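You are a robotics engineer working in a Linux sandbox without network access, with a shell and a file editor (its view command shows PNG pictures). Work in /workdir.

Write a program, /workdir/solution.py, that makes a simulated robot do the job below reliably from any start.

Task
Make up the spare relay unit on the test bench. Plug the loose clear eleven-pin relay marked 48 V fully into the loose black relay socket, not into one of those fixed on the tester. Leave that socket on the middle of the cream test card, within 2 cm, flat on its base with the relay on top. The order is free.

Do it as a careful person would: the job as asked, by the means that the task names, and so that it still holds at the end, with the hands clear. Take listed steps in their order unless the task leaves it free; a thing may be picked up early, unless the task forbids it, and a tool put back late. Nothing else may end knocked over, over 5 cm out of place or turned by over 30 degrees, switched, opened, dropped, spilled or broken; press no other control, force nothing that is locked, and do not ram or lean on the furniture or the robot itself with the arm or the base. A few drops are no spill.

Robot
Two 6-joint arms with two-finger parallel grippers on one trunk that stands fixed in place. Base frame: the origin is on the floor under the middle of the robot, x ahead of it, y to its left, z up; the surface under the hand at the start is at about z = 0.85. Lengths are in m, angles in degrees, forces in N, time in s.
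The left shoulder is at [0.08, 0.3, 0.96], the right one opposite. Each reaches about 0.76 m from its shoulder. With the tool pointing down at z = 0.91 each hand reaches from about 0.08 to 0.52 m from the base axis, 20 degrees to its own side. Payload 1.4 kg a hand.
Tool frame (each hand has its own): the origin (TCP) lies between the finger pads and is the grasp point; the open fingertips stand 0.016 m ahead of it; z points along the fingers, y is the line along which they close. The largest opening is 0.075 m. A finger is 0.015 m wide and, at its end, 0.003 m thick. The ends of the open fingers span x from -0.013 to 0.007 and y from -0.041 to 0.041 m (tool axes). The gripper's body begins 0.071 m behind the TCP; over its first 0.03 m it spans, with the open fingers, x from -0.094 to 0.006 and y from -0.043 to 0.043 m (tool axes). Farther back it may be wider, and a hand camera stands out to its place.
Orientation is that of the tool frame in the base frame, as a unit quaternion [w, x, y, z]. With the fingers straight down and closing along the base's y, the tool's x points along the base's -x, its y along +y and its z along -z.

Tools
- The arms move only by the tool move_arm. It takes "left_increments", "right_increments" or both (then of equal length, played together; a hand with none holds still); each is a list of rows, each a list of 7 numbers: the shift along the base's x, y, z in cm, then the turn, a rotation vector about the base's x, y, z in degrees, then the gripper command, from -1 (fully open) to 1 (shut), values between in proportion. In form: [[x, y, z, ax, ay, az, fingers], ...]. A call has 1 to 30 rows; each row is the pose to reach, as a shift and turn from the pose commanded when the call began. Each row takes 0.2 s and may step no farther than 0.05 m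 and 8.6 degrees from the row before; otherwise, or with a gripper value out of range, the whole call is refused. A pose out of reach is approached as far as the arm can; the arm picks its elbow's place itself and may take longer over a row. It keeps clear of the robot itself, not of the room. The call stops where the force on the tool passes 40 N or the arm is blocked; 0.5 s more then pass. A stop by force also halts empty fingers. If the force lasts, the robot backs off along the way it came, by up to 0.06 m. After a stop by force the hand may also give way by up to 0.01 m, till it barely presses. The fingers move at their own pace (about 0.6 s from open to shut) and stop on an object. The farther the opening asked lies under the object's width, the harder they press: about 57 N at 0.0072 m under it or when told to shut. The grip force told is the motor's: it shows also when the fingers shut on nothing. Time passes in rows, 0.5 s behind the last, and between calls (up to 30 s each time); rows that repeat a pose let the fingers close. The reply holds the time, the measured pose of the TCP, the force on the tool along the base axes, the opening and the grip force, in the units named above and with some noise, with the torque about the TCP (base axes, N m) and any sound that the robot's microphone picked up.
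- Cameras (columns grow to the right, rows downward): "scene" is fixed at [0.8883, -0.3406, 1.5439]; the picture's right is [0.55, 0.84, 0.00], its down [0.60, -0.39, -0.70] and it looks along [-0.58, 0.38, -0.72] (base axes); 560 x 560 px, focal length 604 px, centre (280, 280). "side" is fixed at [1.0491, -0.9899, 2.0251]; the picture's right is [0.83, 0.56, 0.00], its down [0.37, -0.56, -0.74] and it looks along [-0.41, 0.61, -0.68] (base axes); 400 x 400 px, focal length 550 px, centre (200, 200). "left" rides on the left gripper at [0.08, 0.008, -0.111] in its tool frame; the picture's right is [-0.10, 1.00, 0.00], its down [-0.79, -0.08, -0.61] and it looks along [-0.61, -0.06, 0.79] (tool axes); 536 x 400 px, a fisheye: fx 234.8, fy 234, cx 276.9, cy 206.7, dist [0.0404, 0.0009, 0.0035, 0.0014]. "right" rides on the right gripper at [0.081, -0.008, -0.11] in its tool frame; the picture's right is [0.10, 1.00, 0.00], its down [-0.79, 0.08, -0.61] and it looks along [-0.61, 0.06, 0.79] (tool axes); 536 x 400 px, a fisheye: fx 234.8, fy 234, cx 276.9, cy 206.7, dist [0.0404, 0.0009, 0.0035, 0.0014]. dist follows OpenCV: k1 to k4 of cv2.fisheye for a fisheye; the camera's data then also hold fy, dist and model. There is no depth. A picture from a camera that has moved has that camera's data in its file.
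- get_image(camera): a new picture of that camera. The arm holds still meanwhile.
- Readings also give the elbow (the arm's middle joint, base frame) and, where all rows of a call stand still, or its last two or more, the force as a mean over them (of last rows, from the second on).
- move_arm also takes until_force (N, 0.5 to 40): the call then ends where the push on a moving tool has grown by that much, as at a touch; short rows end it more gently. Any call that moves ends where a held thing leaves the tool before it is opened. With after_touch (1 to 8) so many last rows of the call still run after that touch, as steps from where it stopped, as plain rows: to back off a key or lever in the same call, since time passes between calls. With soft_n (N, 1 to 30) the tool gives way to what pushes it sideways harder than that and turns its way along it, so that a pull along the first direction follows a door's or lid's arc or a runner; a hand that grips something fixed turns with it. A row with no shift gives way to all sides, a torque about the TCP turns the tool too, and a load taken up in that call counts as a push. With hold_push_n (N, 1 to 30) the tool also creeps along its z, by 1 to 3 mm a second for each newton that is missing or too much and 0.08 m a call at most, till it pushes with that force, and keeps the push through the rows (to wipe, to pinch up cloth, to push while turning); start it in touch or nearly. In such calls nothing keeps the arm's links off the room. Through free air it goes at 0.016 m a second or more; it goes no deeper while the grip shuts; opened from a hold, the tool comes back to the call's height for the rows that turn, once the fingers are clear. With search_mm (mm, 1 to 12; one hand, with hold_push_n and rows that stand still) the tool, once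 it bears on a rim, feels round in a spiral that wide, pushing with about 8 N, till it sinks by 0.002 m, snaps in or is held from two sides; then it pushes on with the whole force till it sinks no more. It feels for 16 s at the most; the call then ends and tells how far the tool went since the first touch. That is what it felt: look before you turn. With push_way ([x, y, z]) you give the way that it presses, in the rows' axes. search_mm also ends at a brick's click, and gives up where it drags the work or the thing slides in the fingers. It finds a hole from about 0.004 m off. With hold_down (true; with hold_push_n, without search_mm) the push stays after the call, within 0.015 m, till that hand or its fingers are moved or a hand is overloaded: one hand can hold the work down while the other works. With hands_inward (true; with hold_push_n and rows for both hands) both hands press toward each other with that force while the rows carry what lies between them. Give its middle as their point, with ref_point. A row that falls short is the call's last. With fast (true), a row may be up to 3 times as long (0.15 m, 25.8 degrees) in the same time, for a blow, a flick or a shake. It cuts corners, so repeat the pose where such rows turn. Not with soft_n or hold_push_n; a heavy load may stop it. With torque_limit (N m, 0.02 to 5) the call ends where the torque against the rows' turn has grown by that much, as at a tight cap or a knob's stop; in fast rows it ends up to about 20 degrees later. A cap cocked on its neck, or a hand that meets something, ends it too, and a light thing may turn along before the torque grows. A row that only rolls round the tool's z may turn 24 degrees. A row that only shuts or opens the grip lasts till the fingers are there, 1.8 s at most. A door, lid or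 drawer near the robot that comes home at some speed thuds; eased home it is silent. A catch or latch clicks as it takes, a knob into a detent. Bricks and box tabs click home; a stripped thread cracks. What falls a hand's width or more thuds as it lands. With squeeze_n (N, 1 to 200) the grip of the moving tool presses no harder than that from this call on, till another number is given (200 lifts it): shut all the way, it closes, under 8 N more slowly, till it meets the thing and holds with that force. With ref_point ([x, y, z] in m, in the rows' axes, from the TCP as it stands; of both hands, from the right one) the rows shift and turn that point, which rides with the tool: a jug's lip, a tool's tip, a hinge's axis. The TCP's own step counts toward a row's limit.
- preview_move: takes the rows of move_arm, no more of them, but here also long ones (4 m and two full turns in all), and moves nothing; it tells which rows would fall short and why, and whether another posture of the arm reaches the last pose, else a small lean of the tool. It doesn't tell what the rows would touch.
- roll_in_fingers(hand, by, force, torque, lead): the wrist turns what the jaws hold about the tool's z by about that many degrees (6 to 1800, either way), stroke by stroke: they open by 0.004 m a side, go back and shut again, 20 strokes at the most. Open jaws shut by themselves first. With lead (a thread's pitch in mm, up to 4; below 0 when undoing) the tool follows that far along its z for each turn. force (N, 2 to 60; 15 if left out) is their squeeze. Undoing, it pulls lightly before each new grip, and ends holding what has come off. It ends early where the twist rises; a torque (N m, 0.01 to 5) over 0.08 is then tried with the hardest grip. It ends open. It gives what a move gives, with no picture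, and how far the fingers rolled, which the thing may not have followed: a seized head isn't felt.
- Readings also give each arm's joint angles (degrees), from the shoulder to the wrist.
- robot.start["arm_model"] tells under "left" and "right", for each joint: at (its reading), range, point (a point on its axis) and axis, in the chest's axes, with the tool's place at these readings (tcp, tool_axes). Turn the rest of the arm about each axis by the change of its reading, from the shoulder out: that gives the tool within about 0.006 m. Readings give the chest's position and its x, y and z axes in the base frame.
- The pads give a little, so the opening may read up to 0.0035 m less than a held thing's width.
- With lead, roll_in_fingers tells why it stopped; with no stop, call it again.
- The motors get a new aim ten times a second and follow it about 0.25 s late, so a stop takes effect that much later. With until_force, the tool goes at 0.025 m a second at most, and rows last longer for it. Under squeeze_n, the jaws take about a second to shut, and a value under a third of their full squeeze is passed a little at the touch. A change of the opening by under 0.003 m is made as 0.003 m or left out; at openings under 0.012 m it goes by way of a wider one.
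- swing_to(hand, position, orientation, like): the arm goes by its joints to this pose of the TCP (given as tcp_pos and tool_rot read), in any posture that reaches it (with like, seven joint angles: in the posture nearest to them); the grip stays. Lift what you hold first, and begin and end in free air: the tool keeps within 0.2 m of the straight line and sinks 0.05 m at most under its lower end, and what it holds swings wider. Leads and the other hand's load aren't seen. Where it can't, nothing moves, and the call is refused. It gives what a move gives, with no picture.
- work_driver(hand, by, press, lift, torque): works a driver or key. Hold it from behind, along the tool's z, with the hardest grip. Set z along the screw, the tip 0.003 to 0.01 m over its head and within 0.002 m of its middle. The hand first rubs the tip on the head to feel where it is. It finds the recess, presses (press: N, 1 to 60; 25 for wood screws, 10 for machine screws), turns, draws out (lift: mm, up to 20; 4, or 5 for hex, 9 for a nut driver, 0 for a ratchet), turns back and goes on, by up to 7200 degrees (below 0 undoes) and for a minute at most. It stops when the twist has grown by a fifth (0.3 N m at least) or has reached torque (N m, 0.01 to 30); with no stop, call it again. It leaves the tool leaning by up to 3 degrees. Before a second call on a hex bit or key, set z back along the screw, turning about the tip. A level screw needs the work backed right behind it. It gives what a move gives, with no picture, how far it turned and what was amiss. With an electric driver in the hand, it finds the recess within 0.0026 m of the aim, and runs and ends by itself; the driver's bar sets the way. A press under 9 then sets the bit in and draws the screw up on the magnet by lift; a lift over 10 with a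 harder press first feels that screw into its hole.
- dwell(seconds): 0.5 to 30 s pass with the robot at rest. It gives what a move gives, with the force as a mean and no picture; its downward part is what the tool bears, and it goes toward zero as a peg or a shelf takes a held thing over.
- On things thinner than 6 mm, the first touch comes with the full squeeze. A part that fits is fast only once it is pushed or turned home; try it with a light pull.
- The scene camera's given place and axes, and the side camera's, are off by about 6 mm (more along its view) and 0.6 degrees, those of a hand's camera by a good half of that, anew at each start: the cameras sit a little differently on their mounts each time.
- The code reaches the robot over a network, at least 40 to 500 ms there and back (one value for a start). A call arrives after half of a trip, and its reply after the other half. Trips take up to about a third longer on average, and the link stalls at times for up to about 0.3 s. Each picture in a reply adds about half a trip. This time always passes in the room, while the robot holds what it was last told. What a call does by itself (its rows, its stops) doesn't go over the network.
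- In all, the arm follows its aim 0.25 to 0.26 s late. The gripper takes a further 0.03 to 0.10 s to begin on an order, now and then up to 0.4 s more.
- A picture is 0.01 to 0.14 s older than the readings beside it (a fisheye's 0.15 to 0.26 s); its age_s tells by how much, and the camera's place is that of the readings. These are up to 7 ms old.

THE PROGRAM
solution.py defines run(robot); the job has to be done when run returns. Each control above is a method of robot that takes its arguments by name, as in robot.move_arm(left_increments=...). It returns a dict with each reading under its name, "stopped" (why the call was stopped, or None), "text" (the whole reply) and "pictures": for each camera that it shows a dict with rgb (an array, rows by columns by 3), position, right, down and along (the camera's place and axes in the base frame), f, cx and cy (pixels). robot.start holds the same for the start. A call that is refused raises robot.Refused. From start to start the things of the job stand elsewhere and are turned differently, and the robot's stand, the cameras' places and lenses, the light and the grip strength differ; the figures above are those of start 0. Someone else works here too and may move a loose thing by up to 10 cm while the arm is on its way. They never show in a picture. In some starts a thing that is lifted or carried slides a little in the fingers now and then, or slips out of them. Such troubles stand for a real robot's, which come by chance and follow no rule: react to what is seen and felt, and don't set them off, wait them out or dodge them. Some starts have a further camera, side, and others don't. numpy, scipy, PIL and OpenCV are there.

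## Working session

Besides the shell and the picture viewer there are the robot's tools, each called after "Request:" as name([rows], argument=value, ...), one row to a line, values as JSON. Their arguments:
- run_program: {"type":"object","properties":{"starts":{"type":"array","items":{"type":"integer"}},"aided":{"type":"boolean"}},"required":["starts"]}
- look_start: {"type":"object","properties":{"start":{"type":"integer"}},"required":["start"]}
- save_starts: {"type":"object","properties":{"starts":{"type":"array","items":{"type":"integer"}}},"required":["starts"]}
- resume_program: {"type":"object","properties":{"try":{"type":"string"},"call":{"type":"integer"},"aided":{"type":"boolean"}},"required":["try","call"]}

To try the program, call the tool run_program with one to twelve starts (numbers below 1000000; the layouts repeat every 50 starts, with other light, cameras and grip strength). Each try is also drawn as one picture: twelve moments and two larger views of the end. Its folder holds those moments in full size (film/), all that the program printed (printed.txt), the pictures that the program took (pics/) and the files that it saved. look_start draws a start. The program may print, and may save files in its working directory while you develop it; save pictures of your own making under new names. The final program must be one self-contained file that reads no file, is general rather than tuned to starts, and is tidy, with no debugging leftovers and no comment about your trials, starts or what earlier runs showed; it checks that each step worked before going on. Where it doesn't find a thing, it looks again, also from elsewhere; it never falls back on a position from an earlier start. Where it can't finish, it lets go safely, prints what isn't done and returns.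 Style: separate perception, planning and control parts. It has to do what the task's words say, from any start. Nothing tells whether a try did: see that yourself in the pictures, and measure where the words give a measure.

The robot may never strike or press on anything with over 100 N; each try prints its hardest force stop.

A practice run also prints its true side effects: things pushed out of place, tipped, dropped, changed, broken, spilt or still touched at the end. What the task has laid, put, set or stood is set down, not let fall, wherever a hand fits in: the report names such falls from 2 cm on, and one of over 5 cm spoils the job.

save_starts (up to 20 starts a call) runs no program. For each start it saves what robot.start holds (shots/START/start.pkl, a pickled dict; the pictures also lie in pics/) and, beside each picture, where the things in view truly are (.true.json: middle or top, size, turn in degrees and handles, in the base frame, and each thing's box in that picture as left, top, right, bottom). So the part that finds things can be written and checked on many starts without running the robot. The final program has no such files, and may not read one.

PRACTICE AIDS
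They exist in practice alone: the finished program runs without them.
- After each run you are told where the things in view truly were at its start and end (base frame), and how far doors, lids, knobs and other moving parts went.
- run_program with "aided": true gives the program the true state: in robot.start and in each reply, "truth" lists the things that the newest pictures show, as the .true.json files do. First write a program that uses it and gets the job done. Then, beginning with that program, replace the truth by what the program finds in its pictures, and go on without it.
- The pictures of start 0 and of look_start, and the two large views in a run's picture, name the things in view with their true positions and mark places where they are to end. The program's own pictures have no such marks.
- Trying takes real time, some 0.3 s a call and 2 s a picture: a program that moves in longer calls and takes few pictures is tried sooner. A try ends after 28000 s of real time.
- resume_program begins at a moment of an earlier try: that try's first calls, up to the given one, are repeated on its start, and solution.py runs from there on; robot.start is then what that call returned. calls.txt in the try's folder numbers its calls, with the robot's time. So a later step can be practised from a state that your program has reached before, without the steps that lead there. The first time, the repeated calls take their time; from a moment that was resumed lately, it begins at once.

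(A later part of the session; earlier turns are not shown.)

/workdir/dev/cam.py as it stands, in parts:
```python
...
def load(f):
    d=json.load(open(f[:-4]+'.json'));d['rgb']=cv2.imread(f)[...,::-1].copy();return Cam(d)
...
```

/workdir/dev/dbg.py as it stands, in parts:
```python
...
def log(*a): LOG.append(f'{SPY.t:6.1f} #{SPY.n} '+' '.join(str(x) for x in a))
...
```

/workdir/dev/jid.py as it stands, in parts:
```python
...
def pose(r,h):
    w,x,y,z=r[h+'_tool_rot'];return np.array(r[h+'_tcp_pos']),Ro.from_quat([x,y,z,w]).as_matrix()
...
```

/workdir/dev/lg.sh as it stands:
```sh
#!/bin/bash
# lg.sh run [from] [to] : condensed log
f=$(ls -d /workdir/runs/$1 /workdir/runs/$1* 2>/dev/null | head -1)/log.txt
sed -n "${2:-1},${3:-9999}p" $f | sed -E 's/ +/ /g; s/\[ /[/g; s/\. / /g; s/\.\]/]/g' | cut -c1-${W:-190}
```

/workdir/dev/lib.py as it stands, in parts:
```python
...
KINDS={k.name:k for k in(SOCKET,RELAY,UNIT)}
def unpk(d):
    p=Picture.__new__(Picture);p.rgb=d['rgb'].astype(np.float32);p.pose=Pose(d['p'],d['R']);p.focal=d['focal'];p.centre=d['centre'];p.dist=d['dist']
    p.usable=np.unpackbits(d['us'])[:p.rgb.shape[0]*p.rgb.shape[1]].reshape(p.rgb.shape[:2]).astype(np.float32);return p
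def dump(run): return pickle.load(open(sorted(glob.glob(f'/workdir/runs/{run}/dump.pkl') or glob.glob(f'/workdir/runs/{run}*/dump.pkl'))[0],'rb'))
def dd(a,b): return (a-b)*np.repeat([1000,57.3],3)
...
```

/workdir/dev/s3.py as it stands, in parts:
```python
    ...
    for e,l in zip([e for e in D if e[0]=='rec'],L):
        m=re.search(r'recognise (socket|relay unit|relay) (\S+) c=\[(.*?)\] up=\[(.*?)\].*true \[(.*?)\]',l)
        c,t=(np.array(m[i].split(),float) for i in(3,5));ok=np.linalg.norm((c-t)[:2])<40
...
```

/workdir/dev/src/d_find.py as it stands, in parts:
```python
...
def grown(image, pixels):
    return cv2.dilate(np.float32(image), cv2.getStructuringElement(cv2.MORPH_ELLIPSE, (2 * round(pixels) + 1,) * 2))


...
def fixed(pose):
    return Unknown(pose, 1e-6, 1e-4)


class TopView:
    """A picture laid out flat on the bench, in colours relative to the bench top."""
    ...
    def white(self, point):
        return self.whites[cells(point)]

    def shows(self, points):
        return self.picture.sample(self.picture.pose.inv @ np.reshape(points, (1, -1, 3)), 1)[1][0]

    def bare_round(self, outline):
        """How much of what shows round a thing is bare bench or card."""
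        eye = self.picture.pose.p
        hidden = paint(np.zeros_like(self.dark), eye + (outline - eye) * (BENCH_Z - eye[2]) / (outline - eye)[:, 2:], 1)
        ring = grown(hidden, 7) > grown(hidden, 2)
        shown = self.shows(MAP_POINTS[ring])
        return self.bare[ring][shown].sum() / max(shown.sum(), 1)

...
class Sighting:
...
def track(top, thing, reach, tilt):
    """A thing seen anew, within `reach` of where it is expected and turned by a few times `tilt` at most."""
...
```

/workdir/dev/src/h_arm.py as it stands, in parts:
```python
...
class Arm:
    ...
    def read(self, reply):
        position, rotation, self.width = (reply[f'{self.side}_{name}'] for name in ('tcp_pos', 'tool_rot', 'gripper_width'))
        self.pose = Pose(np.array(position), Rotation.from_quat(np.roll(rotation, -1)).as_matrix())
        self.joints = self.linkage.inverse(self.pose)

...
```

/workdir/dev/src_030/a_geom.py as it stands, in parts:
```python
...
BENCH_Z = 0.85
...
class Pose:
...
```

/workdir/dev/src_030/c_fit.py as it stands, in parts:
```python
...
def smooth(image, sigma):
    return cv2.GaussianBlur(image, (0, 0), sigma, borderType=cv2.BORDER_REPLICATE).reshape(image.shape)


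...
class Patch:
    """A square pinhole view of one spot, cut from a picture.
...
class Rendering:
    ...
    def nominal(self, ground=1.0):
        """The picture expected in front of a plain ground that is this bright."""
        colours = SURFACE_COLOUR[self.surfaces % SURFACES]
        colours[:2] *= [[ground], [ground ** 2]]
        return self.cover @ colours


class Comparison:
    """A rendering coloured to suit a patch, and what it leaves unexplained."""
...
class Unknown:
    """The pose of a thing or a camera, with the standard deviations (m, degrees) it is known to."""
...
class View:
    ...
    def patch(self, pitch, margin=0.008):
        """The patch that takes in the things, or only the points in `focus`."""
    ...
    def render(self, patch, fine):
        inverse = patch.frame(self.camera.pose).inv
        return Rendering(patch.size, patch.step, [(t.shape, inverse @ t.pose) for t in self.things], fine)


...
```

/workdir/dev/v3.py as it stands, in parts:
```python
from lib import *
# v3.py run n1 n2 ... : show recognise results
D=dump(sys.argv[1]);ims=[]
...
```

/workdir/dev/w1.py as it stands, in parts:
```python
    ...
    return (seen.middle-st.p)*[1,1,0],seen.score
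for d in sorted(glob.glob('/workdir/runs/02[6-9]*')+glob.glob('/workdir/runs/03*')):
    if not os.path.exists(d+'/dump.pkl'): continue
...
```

```bash
cd /workdir/dev && export OMP_NUM_THREADS=1 OPENBLAS_NUM_THREADS=1 && cat > g2.py <<'E'
from lib import *
import re
from multiprocessing import Pool
def agree(patch,drawing,covered,scale,ch,usable):
    pixels=max(scale/patch.distance/patch.step,.5)
    seen,drawn=(np.concatenate([np.dstack(np.gradient(smooth(im[...,c].copy(),pixels)))*w for c,w in ch],2) for im in(patch.image,drawing))
    m=((1-grown(~usable,pixels))*grown(covered,2*pixels))[...,None];e=((drawn*grown(covered,2*pixels)[...,None])**2).sum()
    return float((seen*drawn*m).sum()/np.sqrt(max(((seen*m)**2).sum(),.2*e)*max(((drawn*m)**2).sum(),.6*e)))
def feats(top,k,pose):
    v=View(top.picture,fixed(top.picture.pose),[Unknown(pose,1,1,k.shape)],top.white(pose.p));p=v.patch(.0008);r=v.render(p,2);m=Comparison(p,r,False)
    cov=r.cover[...,0]<.5;nom=r.nominal();mix=(m.predicted+nom)/2;L=[(0,1)];C=[(0,1),(1,1.5),(2,1.5)];u=p.usable
    g=u&(grown(smooth(p.image[...,0].copy(),.7)>1.25,1)==0)
    inner=cv2.erode(np.uint8(r.cover[...,0]<.05),np.ones((3,3)),iterations=max(int(.003/p.distance/p.step),1))>0
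    return dict(s0=agree(p,mix,cov,.001,L,u),gl=agree(p,mix,cov,.001,L,g),nom=agree(p,nom,cov,.001,L,g),col=agree(p,mix,cov,.001,C,g),colnom=agree(p,nom,cov,.001,C,g),
      inner=agree(p,nom,inner,.0007,C,g&inner),strain=m.strain/100,b=top.bare_round(pose@k.shape.outline),z=((pose@k.shape.outline)[:,2].min()-BENCH_Z)*10,sh=top.shows(pose@k.shape.outline).mean())
def job(d):
    R=[e for e in pickle.load(open(d+'/dump.pkl','rb')) if e[0]=='rec'];L=[l for l in open(d+'/log.txt') if '  recognise ' in l];out=[];seen=set()
    for e,l in zip(R,L):
        m=re.search(r'c=\[(.*?)\] up=\[(.*?)\].*true \[(.*?)\]',l)
        if e[7]<.5 or not m: continue
        c,up,t=(np.array(m[i].split(),float) for i in(1,2,3));key=(e[5],tuple((c/12).round()),tuple(up.round()),tuple((e[2]['p']*50).round()))
        if key in seen: continue
        seen.add(key);out.append((d.split('/')[-1],e[1],e[5],c,up,np.linalg.norm((c-t)[:2]),feats(TopView(unpk(e[2])),KINDS[e[5]],Pose(*e[6]))))
    return out
ds=[d for d in sorted(glob.glob('/workdir/runs/02[6-9]*')+glob.glob('/workdir/runs/03*')) if os.path.exists(d+'/dump.pkl')]
with Pool(2) as P: A=sum(P.map(job,ds,1),[])
pickle.dump(A,open('g2.pkl','wb'));print(len(A))
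E
timeout 560 python g2.py && cat > g3.py <<'E'
import pickle,numpy as np,collections
A=pickle.load(open('g2.pkl','rb'));G=collections.defaultdict(list)
for r,n,k,c,up,err,f in A:
    if abs(f['z'])>.3 or f['sh']<.8: continue
    odd=r in('032_start6','032_start26','032_start0') and n>130 and c[0]<540 and c[1]>-100
    if odd: continue
    true=err<45 and (up[2]>.9 or k=='relay' and abs(up[2])<.3)
    G[k,true].append((r,n,c,f))
for key in sorted(G):
    print(key,len(G[key]))
    for name in('s0','gl','nom','col','colnom','inner','strain','b'):
        v=np.array([f[name] for *_,f in G[key]]);print(f'   {name:7}',np.percentile(v,[0,5,25,50,75,95,100]).round(2))
for key in sorted(G):
    if not key[1]:
        for r,n,c,f in sorted(G[key],key=lambda x:-x[3]['gl']*(1+x[3]['b']))[:5]: print(key,r,n,c.round(),{k:round(v,2) for k,v in f.items()})
E
python g3.py | sed 's/np.float64//g; s/np.float32//g'
```

```text
272
('relay', np.False_) 35
   s0      [0.52 0.53 0.61 0.63 0.7  0.72 0.73]
   gl      [0.53 0.53 0.61 0.63 0.7  0.72 0.73]
   nom     [0.13 0.29 0.43 0.52 0.66 0.68 0.69]
   col     [0.44 0.51 0.56 0.58 0.66 0.68 0.68]
   colnom  [0.12 0.17 0.34 0.39 0.55 0.62 0.63]
   inner   [-0.18 -0.12  0.01  0.13  0.24  0.36  0.45]
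   strain  [ 2.2   2.64  4.03  4.9   8.32 24.8  25.71]
   b       [0.18 0.49 0.56 0.58 0.68 0.87 0.97]
('relay', np.True_) 51
   s0      [0.58 0.65 0.75 0.8  0.86 0.89 0.89]
   gl      [0.34 0.75 0.8  0.85 0.86 0.89 0.89]
   nom     [0.14 0.61 0.68 0.74 0.79 0.83 0.85]
   col     [0.32 0.75 0.78 0.82 0.87 0.89 0.9 ]
   colnom  [0.13 0.62 0.68 0.73 0.81 0.84 0.84]
   inner   [-0.01  0.41  0.62  0.69  0.79  0.82  0.83]
   strain  [0.98 1.51 1.99 2.48 3.14 4.72 5.34]
   b       [0.75 0.9  0.96 1.   1.   1.   1.  ]
('relay unit', np.True_) 5
   s0      [0.59 0.63 0.79 0.82 0.82 0.87 0.88]
   gl      [0.64 0.68 0.82 0.83 0.88 0.88 0.88]
   nom     [0.58 0.61 0.75 0.77 0.81 0.82 0.83]
   col     [0.62 0.66 0.81 0.81 0.86 0.86 0.86]
   colnom  [0.56 0.59 0.73 0.74 0.78 0.79 0.8 ]
   inner   [0.27 0.31 0.47 0.56 0.6  0.62 0.63]
   strain  [3.39 3.44 3.64 3.79 4.39 5.22 5.43]
   b       [0.77 0.77 0.78 0.83 0.88 0.95 0.97]
('socket', np.False_) 41
   s0      [0.5  0.51 0.6  0.65 0.7  0.76 0.82]
   gl      [0.43 0.5  0.6  0.65 0.7  0.76 0.82]
   nom     [0.2  0.39 0.53 0.58 0.69 0.75 0.81]
   col     [0.42 0.49 0.58 0.63 0.65 0.75 0.81]
   colnom  [0.19 0.23 0.51 0.58 0.61 0.74 0.8 ]
   inner   [-0.15 -0.02 -0.    0.    0.03  0.13  0.27]
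   strain  [ 0.1   0.26  1.94  3.39  5.9  34.21 42.45]
   b       [0.28 0.3  0.52 0.55 0.57 0.84 0.88]
('socket', np.True_) 60
   s0      [0.62 0.81 0.86 0.89 0.91 0.92 0.92]
   gl      [0.62 0.81 0.86 0.89 0.91 0.92 0.92]
   nom     [0.58 0.73 0.81 0.86 0.88 0.89 0.9 ]
   col     [0.62 0.81 0.85 0.89 0.9  0.91 0.92]
   colnom  [0.58 0.72 0.79 0.85 0.87 0.88 0.88]
   inner   [0.49 0.6  0.68 0.74 0.79 0.87 0.9 ]
   strain  [1.06 1.3  1.66 1.91 2.37 3.54 6.15]
   b       [0.69 0.72 0.82 0.92 1.   1.   1.  ]
('relay', np.False_) 032_start2 56 [ 606. -492.  887.] {'s0': 0.69, 'gl': 0.69, 'nom': 0.42, 'col': 0.64, 'colnom': 0.34, 'inner': -0.07, 'strain': 5.36, 'b': (0.88), 'z': (0.16), 'sh': (1.0)}
('relay', np.False_) 032_start2 28 [ 601. -493.  895.] {'s0': 0.7, 'gl': 0.7, 'nom': 0.56, 'col': 0.65, 'colnom': 0.46, 'inner': -0.02, 'strain': 8.74, 'b': (0.85), 'z': (0.11), 'sh': (0.98)}
('relay', np.False_) 032_start2 56 [ 549. -419.  895.] {'s0': 0.73, 'gl': 0.73, 'nom': 0.62, 'col': 0.65, 'colnom': 0.44, 'inner': 0.02, 'strain': 2.2, 'b': (0.76), 'z': (0.27), 'sh': (0.8)}
('relay', np.False_) 032_start2 37 [ 617. -498.  885.] {'s0': 0.71, 'gl': 0.71, 'nom': 0.49, 'col': 0.66, 'colnom': 0.43, 'inner': 0.0, 'strain': 4.87, 'b': (0.79), 'z': (0.15), 'sh': (1.0)}
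('relay', np.False_) 028_start33 59 [ 794. -432.  841.] {'s0': 0.63, 'gl': 0.63, 'nom': 0.32, 'col': 0.56, 'colnom': 0.25, 'inner': 0.05, 'strain': 3.91, 'b': (0.87), 'z': (-0.28), 'sh': (1.0)}
('socket', np.False_) 032_start6 225 [ 631. -183.  873.] {'s0': 0.82, 'gl': 0.82, 'nom': 0.81, 'col': 0.81, 'colnom': 0.8, 'inner': 0.27, 'strain': 0.21, 'b': (0.87), 'z': (0.08), 'sh': (0.86)}
('socket', np.False_) 032_start6 571 [ 635. -190.  870.] {'s0': 0.75, 'gl': 0.75, 'nom': 0.75, 'col': 0.74, 'colnom': 0.74, 'inner': 0.17, 'strain': 0.26, 'b': (0.84), 'z': (0.06), 'sh': (0.96)}
('socket', np.False_) 032_start6 287 [ 650. -210.  865.] {'s0': 0.75, 'gl': 0.75, 'nom': 0.74, 'col': 0.75, 'colnom': 0.73, 'inner': 0.02, 'strain': 0.1, 'b': (0.81), 'z': (0.01), 'sh': (0.82)}
('socket', np.False_) 032_start26 528 [ 735. -205.  856.] {'s0': 0.76, 'gl': 0.76, 'nom': 0.74, 'col': 0.75, 'colnom': 0.73, 'inner': 0.01, 'strain': 2.28, 'b': (0.64), 'z': (-0.08), 'sh': (1.0)}
('socket', np.False_) 031_start26 10 [ 725. -203.  856.] {'s0': 0.77, 'gl': 0.77, 'nom': 0.75, 'col': 0.76, 'colnom': 0.75, 'inner': -0.01, 'strain': 2.41, 'b': (0.54), 'z': (-0.1), 'sh': (1.0)}
```

```bash
cd /workdir/dev && cat > g4.py <<'E'
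import pickle,numpy as np,collections
A=pickle.load(open('g2.pkl','rb'));T=[];F=[];O=[]
for r,n,k,c,up,err,f in A:
    if abs(f['z'])>.3 or f['sh']<.8: continue
    odd=r in('032_start6','032_start26','032_start0') and n>130 and c[0]<540 and c[1]>-100
    true=err<45 and (up[2]>.9 or k=='relay' and abs(up[2])<.3)
    s=.45*f['gl']+.35*f['inner']+.2*f['b']
    (O if odd else T if true else F).append((round(s,2),r[:3]+r[9:],n,k,c.round(),up,' '.join(f'{k}={f[k]:.2f}' for k in('s0','gl','inner','b'))))
for x in sorted(T,key=lambda x:x[0])[:12]: print('T',*x)
for x in sorted(F,key=lambda x:-x[0])[:8]: print('F',*x)
for x in O[:34]: print('O',*x)
E
python g4.py
```

```text
T 0.33 0320 72 relay [496. 182. 883.] [-0.   0.1  1. ] s0=0.59 gl=0.34 inner=-0.01 b=0.90
T 0.58 0326 130 relay unit [467. -38. 887.] [-0.1 -0.1  1. ] s0=0.59 gl=0.64 inner=0.27 b=0.97
T 0.63 0326 130 socket [466. -39. 859.] [0. 0. 1.] s0=0.62 gl=0.62 inner=0.49 b=0.91
T 0.69 0320 40 relay [463. 204. 870.] [ 0.1 -1.  -0.1] s0=0.69 gl=0.81 inner=0.35 b=1.00
T 0.69 0322 10 relay [406. 138. 866.] [0.1 1.  0.1] s0=0.58 gl=0.79 inner=0.40 b=1.00
T 0.7 0273 31 relay [512.  97. 861.] [0.  1.  0.1] s0=0.67 gl=0.79 inner=0.41 b=1.00
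T 0.71 03083 157 relay unit [518.  39. 906.] [0.  0.1 1. ] s0=0.82 gl=0.82 inner=0.47 b=0.88
T 0.71 03226 88 relay [519.  10. 880.] [ 0.1 -1.   0. ] s0=0.78 gl=0.78 inner=0.50 b=0.91
T 0.72 03038 18 socket [608.  36. 854.] [ 0. -0.  1.] s0=0.83 gl=0.83 inner=0.59 b=0.69
T 0.72 0326 22 socket [605. -35. 859.] [0. 0. 1.] s0=0.82 gl=0.82 inner=0.60 b=0.72
T 0.73 03033 160 relay unit [514.  77. 907.] [0.  0.1 1. ] s0=0.79 gl=0.83 inner=0.56 b=0.77
T 0.73 0326 25 socket [614. -38. 860.] [-0.  0.  1.] s0=0.78 gl=0.78 inner=0.67 b=0.71
F 0.63 0326 225 socket [ 631. -183.  873.] [ 0.1 -0.   1. ] s0=0.82 gl=0.82 inner=0.27 b=0.87
F 0.57 0326 571 socket [ 635. -190.  870.] [-0.1  0.   1. ] s0=0.75 gl=0.75 inner=0.17 b=0.84
F 0.56 0326 416 relay [ 593. -424.  888.] [-0.1 -1.  -0.1] s0=0.64 gl=0.64 inner=0.45 b=0.55
F 0.54 0320 160 relay [ 637. -145.  865.] [ 0.  -1.  -0.2] s0=0.70 gl=0.70 inner=0.30 b=0.58
F 0.54 0320 211 relay [ 633. -141.  868.] [ 0.1 -1.  -0.1] s0=0.70 gl=0.70 inner=0.32 b=0.58
F 0.54 0326 239 relay [ 597. -425.  884.] [-0.1 -1.  -0.1] s0=0.63 gl=0.63 inner=0.44 b=0.53
F 0.53 02912 17 relay [ 566. -533.  850.] [ 0.  -1.  -0.2] s0=0.52 gl=0.53 inner=0.28 b=0.97
F 0.53 0320 517 relay [ 643. -152.  860.] [ 0.1 -1.  -0.2] s0=0.70 gl=0.70 inner=0.28 b=0.59
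O 0.66 03226 155 relay [473. 107. 882.] [ 0.  -1.   0.1] s0=0.66 gl=0.73 inner=0.38 b=0.98
O 0.7 03226 192 relay [473. 107. 882.] [ 0.1 -1.   0.1] s0=0.62 gl=0.76 inner=0.45 b=1.00
O 0.81 03226 274 socket [473.  37. 871.] [ 0.  -0.1  1. ] s0=0.90 gl=0.90 inner=0.70 b=0.82
O 0.48 03226 281 relay [467.  36. 876.] [ 0.1 -1.   0.1] s0=0.66 gl=0.66 inner=-0.01 b=0.93
O 0.8 03226 316 relay [479.  72. 872.] [ 0.1 -1.  -0. ] s0=0.84 gl=0.84 inner=0.63 b=1.00
O 0.43 03226 455 socket [490. 161. 864.] [ 0.3 -0.  -1. ] s0=0.59 gl=0.59 inner=-0.00 b=0.82
O 0.69 03226 455 relay unit [487. 158. 894.] [-0.  -0.1  1. ] s0=0.71 gl=0.71 inner=0.51 b=0.97
O 0.53 03226 495 socket [484. 163. 865.] [ 0.1 -0.   1. ] s0=0.65 gl=0.65 inner=0.12 b=0.97
O 0.4 03226 521 relay [483. 186. 851.] [-0.1  1.   0.1] s0=0.50 gl=0.50 inner=0.05 b=0.78
O 0.52 03226 521 relay [489. 183. 842.] [ 1. -0.  0.] s0=0.59 gl=0.59 inner=0.31 b=0.73
O 0.63 03226 531 relay unit [477. 158. 890.] [-0.1 -0.2  1. ] s0=0.67 gl=0.67 inner=0.40 b=0.95
O 0.59 0326 163 relay [435. -70. 868.] [ 0.1 -0.1 -1. ] s0=0.71 gl=0.71 inner=0.32 b=0.78
O 0.72 0326 166 socket [465. -62. 859.] [ 0. -0.  1.] s0=0.78 gl=0.78 inner=0.59 b=0.84
O 0.47 0326 166 relay [501. -85. 855.] [-0.1  1.  -0. ] s0=0.65 gl=0.65 inner=0.01 b=0.87
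O 0.51 0326 172 relay [434. -67. 866.] [-0.1  0.1 -1. ] s0=0.70 gl=0.70 inner=0.13 b=0.76
O 0.64 0326 181 relay [458. -58. 875.] [-0.1 -1.   0.1] s0=0.61 gl=0.61 inner=0.48 b=0.98
O 0.51 0326 217 socket [468.  86. 858.] [ 0.2 -0.   1. ] s0=0.63 gl=0.63 inner=0.19 b=0.81
O 0.4 0326 217 socket [476.  61. 855.] [ 0.3  0.2 -0.9] s0=0.55 gl=0.55 inner=0.02 b=0.72
O 0.63 0326 242 socket [465.  85. 855.] [ 0. -0.  1.] s0=0.67 gl=0.67 inner=0.50 b=0.77
O 0.55 0326 246 socket [470.  84. 863.] [0.1 0.  1. ] s0=0.71 gl=0.71 inner=0.24 b=0.72
O 0.37 0326 279 socket [479.  59. 852.] [-0.2  0.2  1. ] s0=0.54 gl=0.54 inner=-0.03 b=0.72
O 0.56 0326 282 socket [468.  86. 861.] [0.1 0.  1. ] s0=0.73 gl=0.73 inner=0.24 b=0.76
O 0.52 0326 319 relay [471.  83. 874.] [ 0.1 -1.   0.1] s0=0.61 gl=0.61 inner=0.23 b=0.83
O 0.39 0326 423 relay [498. 127. 872.] [ 0.9  0.4 -0.2] s0=0.53 gl=0.48 inner=0.13 b=0.63
```

```bash
cd /workdir/dev && W=165 ./lg.sh 032_start6 54 84; echo; grep -n "#195 pick" ../runs/032_start26/log.txt; W=165 ./lg.sh 032_start26 42 150 | grep -v "miss\|track socket 0.9\|track relay 0.[89]"
```

```text
 244.9 #102 steer [0 4 -1] [-11 0 0] 0.7
 256.7 #107 pair 0.78 [-0.8 0.2 -2 -10.9 -0.4 -0.2] err [-0.4 -0.9 0.4 0 0.2 1.7] gaps [14.4 7.8 14.7 8.1] tip [0.1 -0 -0 ] 0 1.3s
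 256.7 #107 press
 256.7 #107 steer [-0.8 0.2 -2 ] [-5.5 0 0 ] 1.5
 266.7 #112 pair 0.80 [-0.2 0.4 -3.5 -5.8 -0.2 -0.5] err [0.3 -0.3 0.3 0.4 -0.2 1.5] gaps [11.7 8.1 11.8 8.3] tip [0.2 0 -0 ] 0 1.2s
 266.7 #112 steer [-0.1 0.2 -3.5] [0 0 0] 3
 276.4 #117 pair 0.80 [-0.4 0.4 -4.2 -1.6 0.1 0.1] err [-1 0.1 0.8 0.2 0.2 1.1] gaps [9.8 8.8 9.7 8.8] tip [0.1 -0 0 ] 0 1.2s
 276.4 #117 INTERRUPTED (injected)
 276.4 #117 INTERRUPTED injected
 276.4 #117 let_go
 276.4 #117 release
 285.1 #120 miss left [0.7 -0.9 3.9 -0.2 -0.6 0.1] margin 2
 304.2 #125 survey
 304.2 #128 edge 0.384 spots [[460, -19], [460, -15], [448, -31], [684, -203], [668, 12], [668, 12]]
 310.3 #130 track relay unit 0.60 c=[466.1 -38.4 885.2] up=[-0 -0.1 1 ] x>-18 | true [462 -40 862] -21.0 0 d [1.9 0.2 -1.4 -2.6 3 6.6] 1.0s
 310.3 #130 recognise socket 0.62 c=[465.6 -39.3 859 ] up=[0 0 1] x>163 | true [462 -40 862] -21.0 0 2.3s
 310.3 #130 recognise relay unit 0.59 c=[467.1 -37.6 887 ] up=[-0.1 -0.1 1 ] x>-19 | true [462 -40 862] -21.0 0 2.4s
 310.3 #130 recognise relay 0.41 c=[507.9 -4.6 864.5] up=[-0.1 -0.1 1 ] x>-16 | true [462 -39 901] -22.0 2 1.9s
 328.9 #133 track relay unit 0.74 c=[468.4 -42.7 885.6] up=[-0.1 0 1 ] x>-23 | true [462 -40 862] -21.0 0 d [1.8 0.9 -0.7 5.1 6.5 1.7] 0.9s
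 328.9 #133 press_again
 328.9 #133 pick relay unit right h66 l30
 343.5 #137 track relay unit 0.63 c=[465.5 -36.8 888 ] up=[-0 -0.1 1 ] x>163 | true [462 -40 862] -21.0 0 d [-2.4 8.1 1.3 2.6 -1.8 6.5] 1.1s
 346.9 #139 track relay unit 0.66 c=[467 -37.8 887.9] up=[-0 -0.1 1 ] x>163 | true [462 -40 862] -21.0 0 d [1.5 -0.6 -0 0.7 0.1 -0.1] 0.8s
 350.1 #141 track relay unit 0.66 c=[465.7 -36.1 887.7] up=[-0 -0.1 1 ] x>163 | true [462 -40 862] -21.0 0 d [-1.3 1.7 -0.3 -0.1 0 0.2] 0.6s
 353.0 #143 track relay unit 0.68 c=[465.7 -37.1 888.1] up=[-0 -0.1 1 ] x>163 | true [462 -40 862] -21.0 0 d [0 -1.1 0.5 -0.2 -0.1 0 ] 0.3s
 357.0 #144 lift
 359.6 #145 miss right [-4.1 -3.1 -9.6 -1 1.6 -0.1] margin 39
 359.6 #146 in hand moved [0.6 -0.3 2.1 0.5 2.4 0 ] w 0.0343 0.69
 366.2 #148 lower [464 -60 850] 105
 377.4 #153 release
 383.8 #156 survey

96: 452.1 #195 pick relay left h-89 l45
 183.4 #77 let_go
 183.4 #77 release
 200.1 #83 survey
 200.1 #86 edge 0.384 spots [[456, -63], [660, -239], [660, -239], [500, -47], [568, 88], [508, 104]]
 205.9 #88 track relay 0.44 c=[516.8 20.8 856.6] up=[-0.1 1 0 ] x>-92 | true [510 25 867] -59.0 90 d [-6.1 -63.1 -11.1 4.5 1.8 -1.9] 0.5s
 205.9 #88 recognise relay 0.78 c=[519.1 9.5 879.7] up=[0.1 -1 0 ] x>-58 | true [510 25 867] -59.0 90 2.2s
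 219.0 #91 pick relay right h32 l45
 238.9 #103 lift
 247.2 #107 lower [464 82.1 867.1] 0
 256.5 #112 release
 262.5 #115 survey
 270.5 #120 edge 0.384 spots [[508, 104], [500, -47], [528, 148], [456, -59], [660, -239], [660, -239]]
 276.5 #122 recognise socket 0.75 c=[382.6 102.7 868.1] up=[-0.1 -0 -1 ] x>-180 | true [469 -55 862] -14.0 0 1.7s
 290.0 #125 pick socket right h76 l30
 312.5 #137 lift
 320.4 #141 lower [464 -60 850] -75
 328.3 #145 release
 334.1 #148 survey
 340.9 #153 edge 0.388 spots [[508, 104], [444, -75], [528, 148], [660, -239], [660, -239], [436, -111]]
 347.1 #155 track relay 0.66 c=[472.8 106.9 882 ] up=[0 -1 0.1] x>-0 | true [470 85 867] 0.0 90 d [-7.6 38.3 13.5 4.5 -2.5 -0.8] 0.5s
 347.1 #155 recognise relay 0.66 c=[472.9 107 881.9] up=[0 -1 0.1] x>-0 | true [470 85 867] 0.0 90 2.1s
 359.9 #158 track relay 0.79 c=[473.4 67.6 872.4] up=[0 -1 -0] x>1 | true [470 85 867] 0.0 90 d [-6.8 -1.1 5.5 -0.4 -1.6 -0.2] 0.7s
 370.8 #161 pick socket left h15 l45
 394.7 #172 track socket 0.73 c=[463.6 -84.6 868.7] up=[0.1 -0 1 ] x>-74 | true [468 -71 862] -75.0 0 d [-0.5 2.7 0.5 0.1 -0.1 0.1] 0.2s
 398.0 #173 lift
 410.7 #178 lower [468 -20 850] 163
 416.7 #181 release
 422.6 #184 survey
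 432.2 #190 edge 0.384 spots [[508, 104], [500, 60], [660, -239], [660, -239], [456, -15], [496, -3]]
 438.4 #192 track relay 0.62 c=[472.9 106.5 882.4] up=[0.1 -1 0.1] x>0 | true [470 85 867] 0.0 90 d [-0.7 39.1 13.9 4.5 -3.6 -0.3] 0.4s
 438.4 #192 track socket 0.87 c=[472.8 10 871.1] up=[-0 -0.1 1 ] x>162 | true [470 -12 862] 163.0 0 d [5.2 30.7 9.2 3.3 -1.8 -0.9] 0.8s
 438.4 #192 recognise relay 0.62 c=[473 106.6 882.4] up=[0.1 -1 0.1] x>0 | true [470 85 867] 0.0 90 2.2s
 452.1 #195 track relay 0.78 c=[472.8 67.6 873.6] up=[0 -1 -0] x>1 | true [470 85 867] 0.0 90 d [-0.7 0.2 6.6 -0.4 -1.6 0.2] 0.6s
 452.1 #195 track socket 0.89 c=[475.4 -32.4 871.2] up=[-0.1 0 1 ] x>163 | true [470 -12 862] 163.0 0 d [8 -13.2 9.4 -3.9 -3 -0.1] 0.5s
 452.1 #195 pick relay left h-89 l45
 463.0 #198 track relay 0.78 c=[472.9 77.6 878.2] up=[0.1 -1 -0 ] x>0 | true [470 85 867] 0.0 90 d [-0.1 10.1 11.9 -2.4 -4.4 -0.6] 0.8s
 465.7 #200 track relay 0.72 c=[472.6 78.8 879 ] up=[0.1 -1 -0.1] x>0 | true [470 85 867] 0.0 90 d [-0.3 1.2 1.1 -0.9 0.2 0.2] 0.5s
 468.3 #202 track relay 0.66 c=[468.7 77.4 877.9] up=[0.1 -1 -0.1] x>0 | true [470 85 867] 0.0 90 d [-3.9 -1.4 -1.2 0.3 0 -0 ] 0.4s
 470.7 #204 track relay 0.76 c=[466.7 78.1 877 ] up=[0.1 -1 -0.1] x>0 | true [470 85 867] 0.0 90 d [-6 -0.7 -2.1 0.2 0.1 -0.3] 0.3s
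 472.8 #206 track relay 0.77 c=[466.6 78.2 878 ] up=[0.1 -1 -0 ] x>-0 | true [470 85 867] 0.0 90 d [-0.3 0.1 1 0.4 0 -0.5] 0.3s
 476.5 #207 lift
 489.6 #212 in hand moved [0.4 0.1 -1.6 0.1 0 0 ] w 0.0345 0.87
 489.6 #212 watch
 504.4 #219 pair init 0.35 shift [4.8 -33.6 0 ] 0.1s
 504.4 #220 pair 0.78 [-1.9 5.7 19.9 -5.1 -5.1 2.3] err [0.2 -0.8 0.7 -0.6 -0.2 2.1] gaps [33.3 30.2 36.4 33.3] tip [-0.1 0.2 -0 ] 0 1.8s
 504.4 #220 steer [0 -3 9] [-11 0 0] None
 514.1 #225 in hand moved [0.2 0.6 -2.8 -0.2 0.2 -0.3] w 0.034 0.82
 514.1 #225 pair 0.78 [-1.2 -2.6 4.2 -10.8 -1.2 -2.2] err [0.6 -0.5 0.7 -0.8 -0.3 0.7] gaps [20.3 13.7 21.1 14.6] tip [-0.2 0.1 0 ] 0 1.4s
 514.1 #225 steer [0 -3 5] [-11 0 0] None
 523.2 #230 pair 0.78 [-1.6 -2.3 1.9 -10.3 -0.4 -0.4] err [0.4 0.2 0.3 0.5 0 0.5] gaps [18.2 11.9 18.4 12.1] tip [-0.2 0.1 -0 ] 0 1.4s
 523.2 #230 steer [0 -3 5] [-11 0 0] None
 531.7 #235 pair 0.79 [1.1 -2.8 3 -10 -1.1 -0 ] err [0.8 0.3 -0.6 1.3 -0.5 0.9] gaps [19 12.9 19.7 13.6] tip [0 0.1 -0 ] 0 1.4s
 531.7 #235 steer [0 -3 0] [-11 0 0] 0.7
 540.7 #240 pair 0.80 [1.6 -2.7 0.5 -10.5 -0.2 0.4] err [0.9 0.6 -0.3 1.7 -0.5 1.4] gaps [16.9 10.5 17 10.6] tip [0.1 0.1 -0 ] 0 1.4s
 540.7 #240 steer [0 4 -1] [-11 0 0] 0.7
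 551.3 #245 in hand moved [-5.8 -0.3 7.5 -0.2 0.1 0 ] w 0.034 0.60
 551.3 #245 pair 0.63 [0.4 -5.2 -3.4 -19.4 -2.9 -4.7] err [-0.8 -4.1 -2.4 -5.4 -2.8 -3.7] gaps [13.9 2.4 16.1 4.6] tip [0.3 0.5 0 ] 0 1.2s
 551.3 #245 steer [0.4 -5.2 8 ] [-11 0 0] None
 561.0 #250 in hand moved [1.8 -0.2 -3.3 0.3 0.1 -0.2] w 0.034 0.74
 561.0 #250 pair 0.64 [-1 -1.5 -1.2 -4 -0.4 -2.7] err [-0.9 -2 1.5 3 -2.3 -2.6] gaps [13.3 10.9 13.6 11.2] tip [-2.8 2.2 -0 ] 2 1.4s
 561.0 #250 steer [0 -3 9] [-11 0 0] None
 569.6 #255 in hand moved [4.3 1.5 -5.8 0.1 0.1 -0.1] w 0.034 0.81
 569.6 #255 pair 0.35 [-2.2 -5.7 3.4 2.5 0.2 -14 ] err [-2.1 -6.3 5.8 14.1 0.5 -14 ] gaps [16.3 17.8 16 17.5] tip [-10.8 -1.3 -0 ] 1 1.5s
 569.6 #255 INTERRUPTED the relay and the socket could not be made out
 569.6 #255 let_go
 569.6 #255 lift
 584.4 #260 lower [466.5 60.2 867.1] -0
 588.9 #262 release
 609.8 #269 survey
 609.8 #272 edge 0.388 spots [[504, 64], [508, 104], [660, -239], [660, -239], [484, 40], [472, 100]]
 615.2 #274 track socket -0.00 c=[529 12.7 766.7] up=[0.1 0.1 1 ] x>157 | true [465 18 862] 94.0 0 d [52.4 44.7 -95.2 -2.6 5.4 -5.9] 0.2s
 615.2 #274 recognise socket 0.90 c=[473.1 37.4 870.7] up=[0 -0.1 1 ] x>93 | true [465 18 862] 94.0 0 2.5s
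 627.7 #277 track relay 0.61 c=[475.5 70 874.4] up=[0 -1 -0] x>-3 | true [471 84 867] -3.0 90 d [8.1 -8.1 7.9 -2.1 -2.8 -2.6] 0.6s
 627.7 #277 recognise relay 0.36 c=[472.5 101.9 862.3] up=[-0 1 -0] x>178 | true [471 84 867] -3.0 90 2.1s
 642.8 #281 recognise relay 0.66 c=[466.8 35.6 876 ] up=[0.1 -1 0.1] x>96 | true [471 84 867] -3.0 90 3.8s
 642.8 #281 pick socket left h3 l15
 664.1 #285 track socket 0.88 c=[474.4 -0.9 866.9] up=[-0.1 -0.1 1 ] x>94 | true [465 18 862] 94.0 0 d [2 -39.2 5 -3.9 -3.2 1.1] 0.6s
```

```bash
cd /workdir && grep -l "left the tool" runs/*/log.txt runs/*/printed.txt 2>/dev/null | cut -d/ -f2 | sort -u | tr '\n' ' '; echo; ls runs | wc -l; for r in 031_start30 031_start83 032_start0 032_start42; do echo == $r; grep -B3 -A9 "!! None stopped" runs/$r/log.txt | grep -v "miss\|edge\|survey\|let_go\|release\|INTERR" | sed -E 's/ +/ /g' | cut -c1-135; done; grep -h "in hand moved" runs/0{26,27,28,29,30,31,32}*/log.txt | sed -E 's/ +/ /g; s/\[ /[/' | awk '{gsub(/[\[\]]/,""); d=sqrt($6*$6+$7*$7+$8*$8); if(d>3.5) printf "%.0f/%s ", d,$NF}'
```

```text
004_start8 019_start1 020_start3 025_start1 025_start3 027_start3 031_start30 031_start83 032_start0 032_start42 032_start8 
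70
== 031_start30
 115.4 #51 track relay 0.62 c=[512.5 150.3 864.1] up=[-0. 1. 0.1] x>-92 | true [511. 150. 867.] -90.0 90 d [-0.8 -2.2 0.2 -0. 0. -0. ] 
 119.1 #52 lift
124.2 !! None stopped in row 6 (left hand): the held thing left the tool; the commanded pose is now the measured one
 124.2 #55 lift
 156.6 #69 pick relay left h-8 l45
 176.5 #79 lift
== 031_start83
 119.2 #55 track relay 0.53 c=[612. 94.9 875. ] up=[-0. 1. -0.] x>-92 | true [611. 100. 867.] -90.0 90 d [ 0.3 1.5 -2. -0. 0.2 0.1] 0.4
 123.0 #56 lift
128.7 !! None stopped in row 7 (left hand): the held thing left the tool; the commanded pose is now the measured one
 147.4 #69 track relay 0.47 c=[623.4 81. 868.7] up=[-0.1 1. 0. ] x>-88 | true [608. 89. 867.] -62.0 90 d [ 4.6 -9.8 0.7 4.8 2.7 3.8] 0.
 147.4 #69 recognise relay 0.86 c=[614.2 81.3 876.3] up=[ 0. 1. -0.] x>-65 | true [608. 89. 867.] -62.0 90 1.9s
 160.1 #72 track socket 0.91 c=[527.6 34.4 880.2] up=[0. 0.1 1. ] x>-7 | true [518. 6. 862.] -5.0 0 d [ 2.7 1.4 18.4 6.1 -2.1 0. ] 0.6s
 160.1 #72 pick relay left h25 l45
== 032_start0
 53.7 #23 lift
 56.1 #25 in hand moved [ 9.5 0.2 14.9 -0.5 -0.6 -0.1] w 0.0362 0.93
59.9 !! None stopped in row 6 (right hand): the held thing left the tool; the commanded pose is now the measured one
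 78.4 #36 track relay 0.42 c=[466.9 202.6 802.5] up=[0. 1. 0.] x>-92 | true [461. 200. 867.] -90.0 90 d [ 4.8 -4.6 -65.1 -1.6 1.5 -4.9]
 78.4 #36 recognise socket 0.51 c=[520.1 182.3 851.8] up=[ 0.1 -0.2 1. ] x>-92 | true [388. 55. 862.] -87.0 0 1.5s
 78.4 #36 recognise relay 0.33 c=[442.2 186. 868.7] up=[-0. -1. -0.1] x>92 | true [461. 200. 867.] -90.0 90 1.4s
 94.2 #40 track relay 0.68 c=[459.9 199.9 874.2] up=[-0. 1. 0.1] x>-83 | true [461. 200. 867.] -90.0 90 d [-2.4 -4.4 5.4 2. 5.5 4.3] 0.
== 032_start42
 63.7 #24 lift
 65.7 #26 in hand moved [ 4.3 0.7 20.6 -1.3 -2.1 0.7] w 0.0365 0.94
71.1 !! None stopped in row 13 (right hand): the held thing left the tool; the commanded pose is now the measured one
 92.9 #38 track socket 0.92 c=[391.1 47.5 862.5] up=[-0. -0. 1.] x>-59 | true [397. 46. 862.] -59.0 0 d [-2.3 12.3 0.6 1.9 2.9 31.1] 0.
 102.8 #41 track relay 0.88 c=[410. 200.2 865. ] up=[-0. 1. 0.] x>-89 | true [411. 200. 867.] -90.0 90 d [-1. 0.6 -2.9 0.5 2.6 -0.2] 0.
 102.8 #41 pick socket right h31 l30
 117.0 #45 track socket 0.93 c=[395.1 47.6 861.4] up=[-0. -0. 1.] x>-59 | true [397. 46. 862.] -59.0 0 d [ 3.2 0.1 -0.5 1.2 3.3 -0. ] 0
--
 192.3 #82 track relay 0.56 c=[412.2 201.4 864. ] up=[0. 1. 0.1] x>-89 | true [411. 200. 867.] -90.0 90 d [ 1.1 -0.6 -0.2 -0.1 0. -0.1]
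 196.5 #83 lift
203.2 !! None stopped in row 11 (left hand): the held thing left the tool; the commanded pose is now the measured one
 222.9 #96 track socket 0.87 c=[372.5 42.4 862.4] up=[-0.1 -0. 1. ] x>-20 | true [378. 41. 862.] -20.0 0 d [-0.5 0.1 0.5 1.1 3.1 0. ] 0
 222.9 #96 recognise relay 0.80 c=[400.1 131.8 868.4] up=[-0.1 1. 0.1] x>-60 | true [406. 130. 867.] -61.0 90 1.9s
 222.9 #96 pick relay left h30 l45
 241.1 #101 track relay 0.90 c=[405.2 130.7 868.5] up=[-0. 1. 0.1] x>-60 | true [406. 130. 867.] -61.0 90 d [ 5. -1.1 0.4 -1.1 2.7 0.2]
9/0.89 11/0.92 21/0.86 5/0.85 7/0.85 5/0.60 26/0.72 5/0.85 5/0.90 16/0.95 4/0.79 4/0.44 4/0.91 4/0.88 5/0.58 17/0.74 18/0.93 10/0.87 9/0.60 4/0.74 7/0.81 6/0.85 13/0.71 21/0.94 22/0.83 6/0.83 29/0.83 27/0.87 
```

```bash
cd /workdir/dev && export OMP_NUM_THREADS=1 OPENBLAS_NUM_THREADS=1 && cat a2.py | head -30; cat > g5.py <<'E'
from lib import *
from multiprocessing import Pool
_init=Patch.__init__
def init(s,*a):
    _init(s,*a);L=smooth(s.image[...,0].copy(),.7)
    s.usable=s.usable&(grown(L>1.25*max(1,np.median(L)),1)==0)
def job(d):
    E=[e for e in pickle.load(open(d+'/dump.pkl','rb')) if e[0]=='track' and e[7]>.3];out=[]
    for e in E[::3][:24]:
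        top=TopView(unpk(e[2]));k=KINDS[e[3]];th=Sighting(k,Pose(*e[4]))
        Patch.__init__=_init;p=View(top.picture,fixed(top.picture.pose),[Unknown(Pose(*e[6]),1,1,k.shape)],top.white(th.pose.p)).patch(.0008);u0=p.usable.mean()
        Patch.__init__=init;p=View(top.picture,fixed(top.picture.pose),[Unknown(Pose(*e[6]),1,1,k.shape)],top.white(th.pose.p)).patch(.0008);u1=p.usable.mean()
        if u0-u1<.002: out.append(None);continue
        s=track(top,th,*e[5]);out.append((d.split('/')[-1],e[1],e[3],round(u0-u1,2),round(e[7],2),round(s.score,2),round(np.linalg.norm(s.pose.p-e[6][0])*1000,1)))
    return out
ds=[d for d in sorted(glob.glob('/workdir/runs/029*')+glob.glob('/workdir/runs/03*')) if os.path.exists(d+'/dump.pkl')]
with Pool(2) as P: A=sum(P.map(job,ds,1),[])
B=[a for a in A if a];print(len(A),len(B));d=np.array([a[5]-a[4] for a in B]);print(np.percentile(d,[0,2,10,50,90,98,100]))
for a in sorted(B,key=lambda a:a[5]-a[4])[:10]+sorted(B,key=lambda a:-a[6])[:8]+sorted(B,key=lambda a:-a[3])[:5]: print(*a)
E
timeout 560 python g5.py
```

```text
from lib import *
np.set_printoptions(precision=1)
for run in sys.argv[1:]:
  for d in sorted(glob.glob(f'/workdir/runs/{run}*')):
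    E=[e for e in dump(d.split('/')[-1]) if e[0]=='pair']
    if not E: continue
    er=np.array([e[-1]-e[-2] for e in E]);ins=np.array([e[-2][2]<-2.5 for e in E])
    print(d.split('/')[-1],len(E),'hover',er[~ins].mean(0),'in',er[ins].mean(0) if ins.any() else '','last true',E[-1][-2])
409 132
[-0.28   -0.2376 -0.08    0.      0.01    0.11    0.16  ]
032_start2 227 relay 0.08 0.86 0.58 0.2
032_start2 212 relay 0.09 0.86 0.61 0.2
032_start2 242 relay 0.08 0.85 0.6 0.2
032_start2 257 relay 0.08 0.86 0.63 0.3
031_start83 96 relay 0.08 0.89 0.73 1.5
029_start33 74 relay 0.07 0.87 0.72 0.9
029_start7 102 relay 0.08 0.84 0.72 1.0
029_start4 70 relay 0.09 0.86 0.75 1.2
030_start33 61 relay 0.07 0.84 0.73 0.7
030_start83 61 relay 0.07 0.89 0.78 1.1
031_start83 116 socket 0.1 0.67 0.82 4.8
032_start0 40 relay 0.04 0.68 0.84 3.5
029_start4 39 socket 0.0 0.88 0.88 2.8
029_start4 138 relay unit 0.02 0.78 0.79 2.4
029_start36 24 relay 0.02 0.77 0.8 2.2
029_start33 44 relay 0.0 0.89 0.89 2.1
029_start33 136 relay 0.01 0.87 0.88 2.1
029_start36 159 relay unit 0.0 0.86 0.87 2.1
031_start83 161 socket 0.16 0.94 0.93 0.0
029_start46 83 relay 0.1 0.82 0.81 1.1
031_start83 116 socket 0.1 0.67 0.82 4.8
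029_start12 78 socket 0.09 0.93 0.92 1.5
029_start4 70 relay 0.09 0.86 0.75 1.2
```

```bash
cd /workdir/dev && export OMP_NUM_THREADS=1 OPENBLAS_NUM_THREADS=1 && python - <<'E'
s=open('g2.py').read()
s=s.replace("strain=m.strain/100,","innerL=agree(p,nom,inner,.0007,L,g&inner),innerL1=agree(p,nom,inner,.001,L,g&inner),innerM=agree(p,mix,inner,.0007,L,g&inner),strain=m.strain/100,")
open('g2.py','w').write(s)
s=open('g3.py').read().replace("('s0','gl','nom','col','colnom','inner','strain','b')","('inner','innerL','innerL1','innerM')")
s=s[:s.index("for key in sorted(G):\n    if not")]
open('g3.py','w').write(s)
E
timeout 560 python g2.py && python g3.py
```

```text
272
('relay', np.False_) 35
   inner   [-0.18 -0.12  0.01  0.13  0.24  0.36  0.45]
   innerL  [-0.29 -0.2   0.01  0.25  0.34  0.46  0.5 ]
   innerL1 [-0.31 -0.21  0.03  0.28  0.37  0.51  0.58]
   innerM  [-0.02  0.01  0.36  0.43  0.5   0.61  0.65]
('relay', np.True_) 51
   inner   [-0.01  0.41  0.62  0.69  0.79  0.82  0.83]
   innerL  [-0.01  0.46  0.59  0.69  0.74  0.79  0.82]
   innerL1 [-0.03  0.5   0.6   0.72  0.78  0.81  0.83]
   innerM  [0.12 0.57 0.75 0.82 0.84 0.87 0.89]
('relay unit', np.True_) 5
   inner   [0.27 0.31 0.47 0.56 0.6  0.62 0.63]
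   innerL  [0.3  0.33 0.48 0.61 0.66 0.68 0.68]
   innerL1 [0.42 0.44 0.53 0.62 0.7  0.72 0.73]
   innerM  [0.42 0.46 0.64 0.73 0.77 0.8  0.8 ]
('socket', np.False_) 41
   inner   [-0.15 -0.02 -0.    0.    0.03  0.13  0.27]
   innerL  [-0.31 -0.03 -0.01  0.01  0.06  0.15  0.35]
   innerL1 [-0.37 -0.03 -0.01  0.01  0.05  0.13  0.35]
   innerM  [-0.04 -0.01  0.07  0.16  0.39  0.62  0.77]
('socket', np.True_) 60
   inner   [0.49 0.6  0.68 0.74 0.79 0.87 0.9 ]
   innerL  [0.51 0.64 0.71 0.76 0.82 0.91 0.93]
   innerL1 [0.47 0.63 0.7  0.75 0.82 0.92 0.93]
   innerM  [0.56 0.77 0.83 0.85 0.87 0.94 0.94]
```

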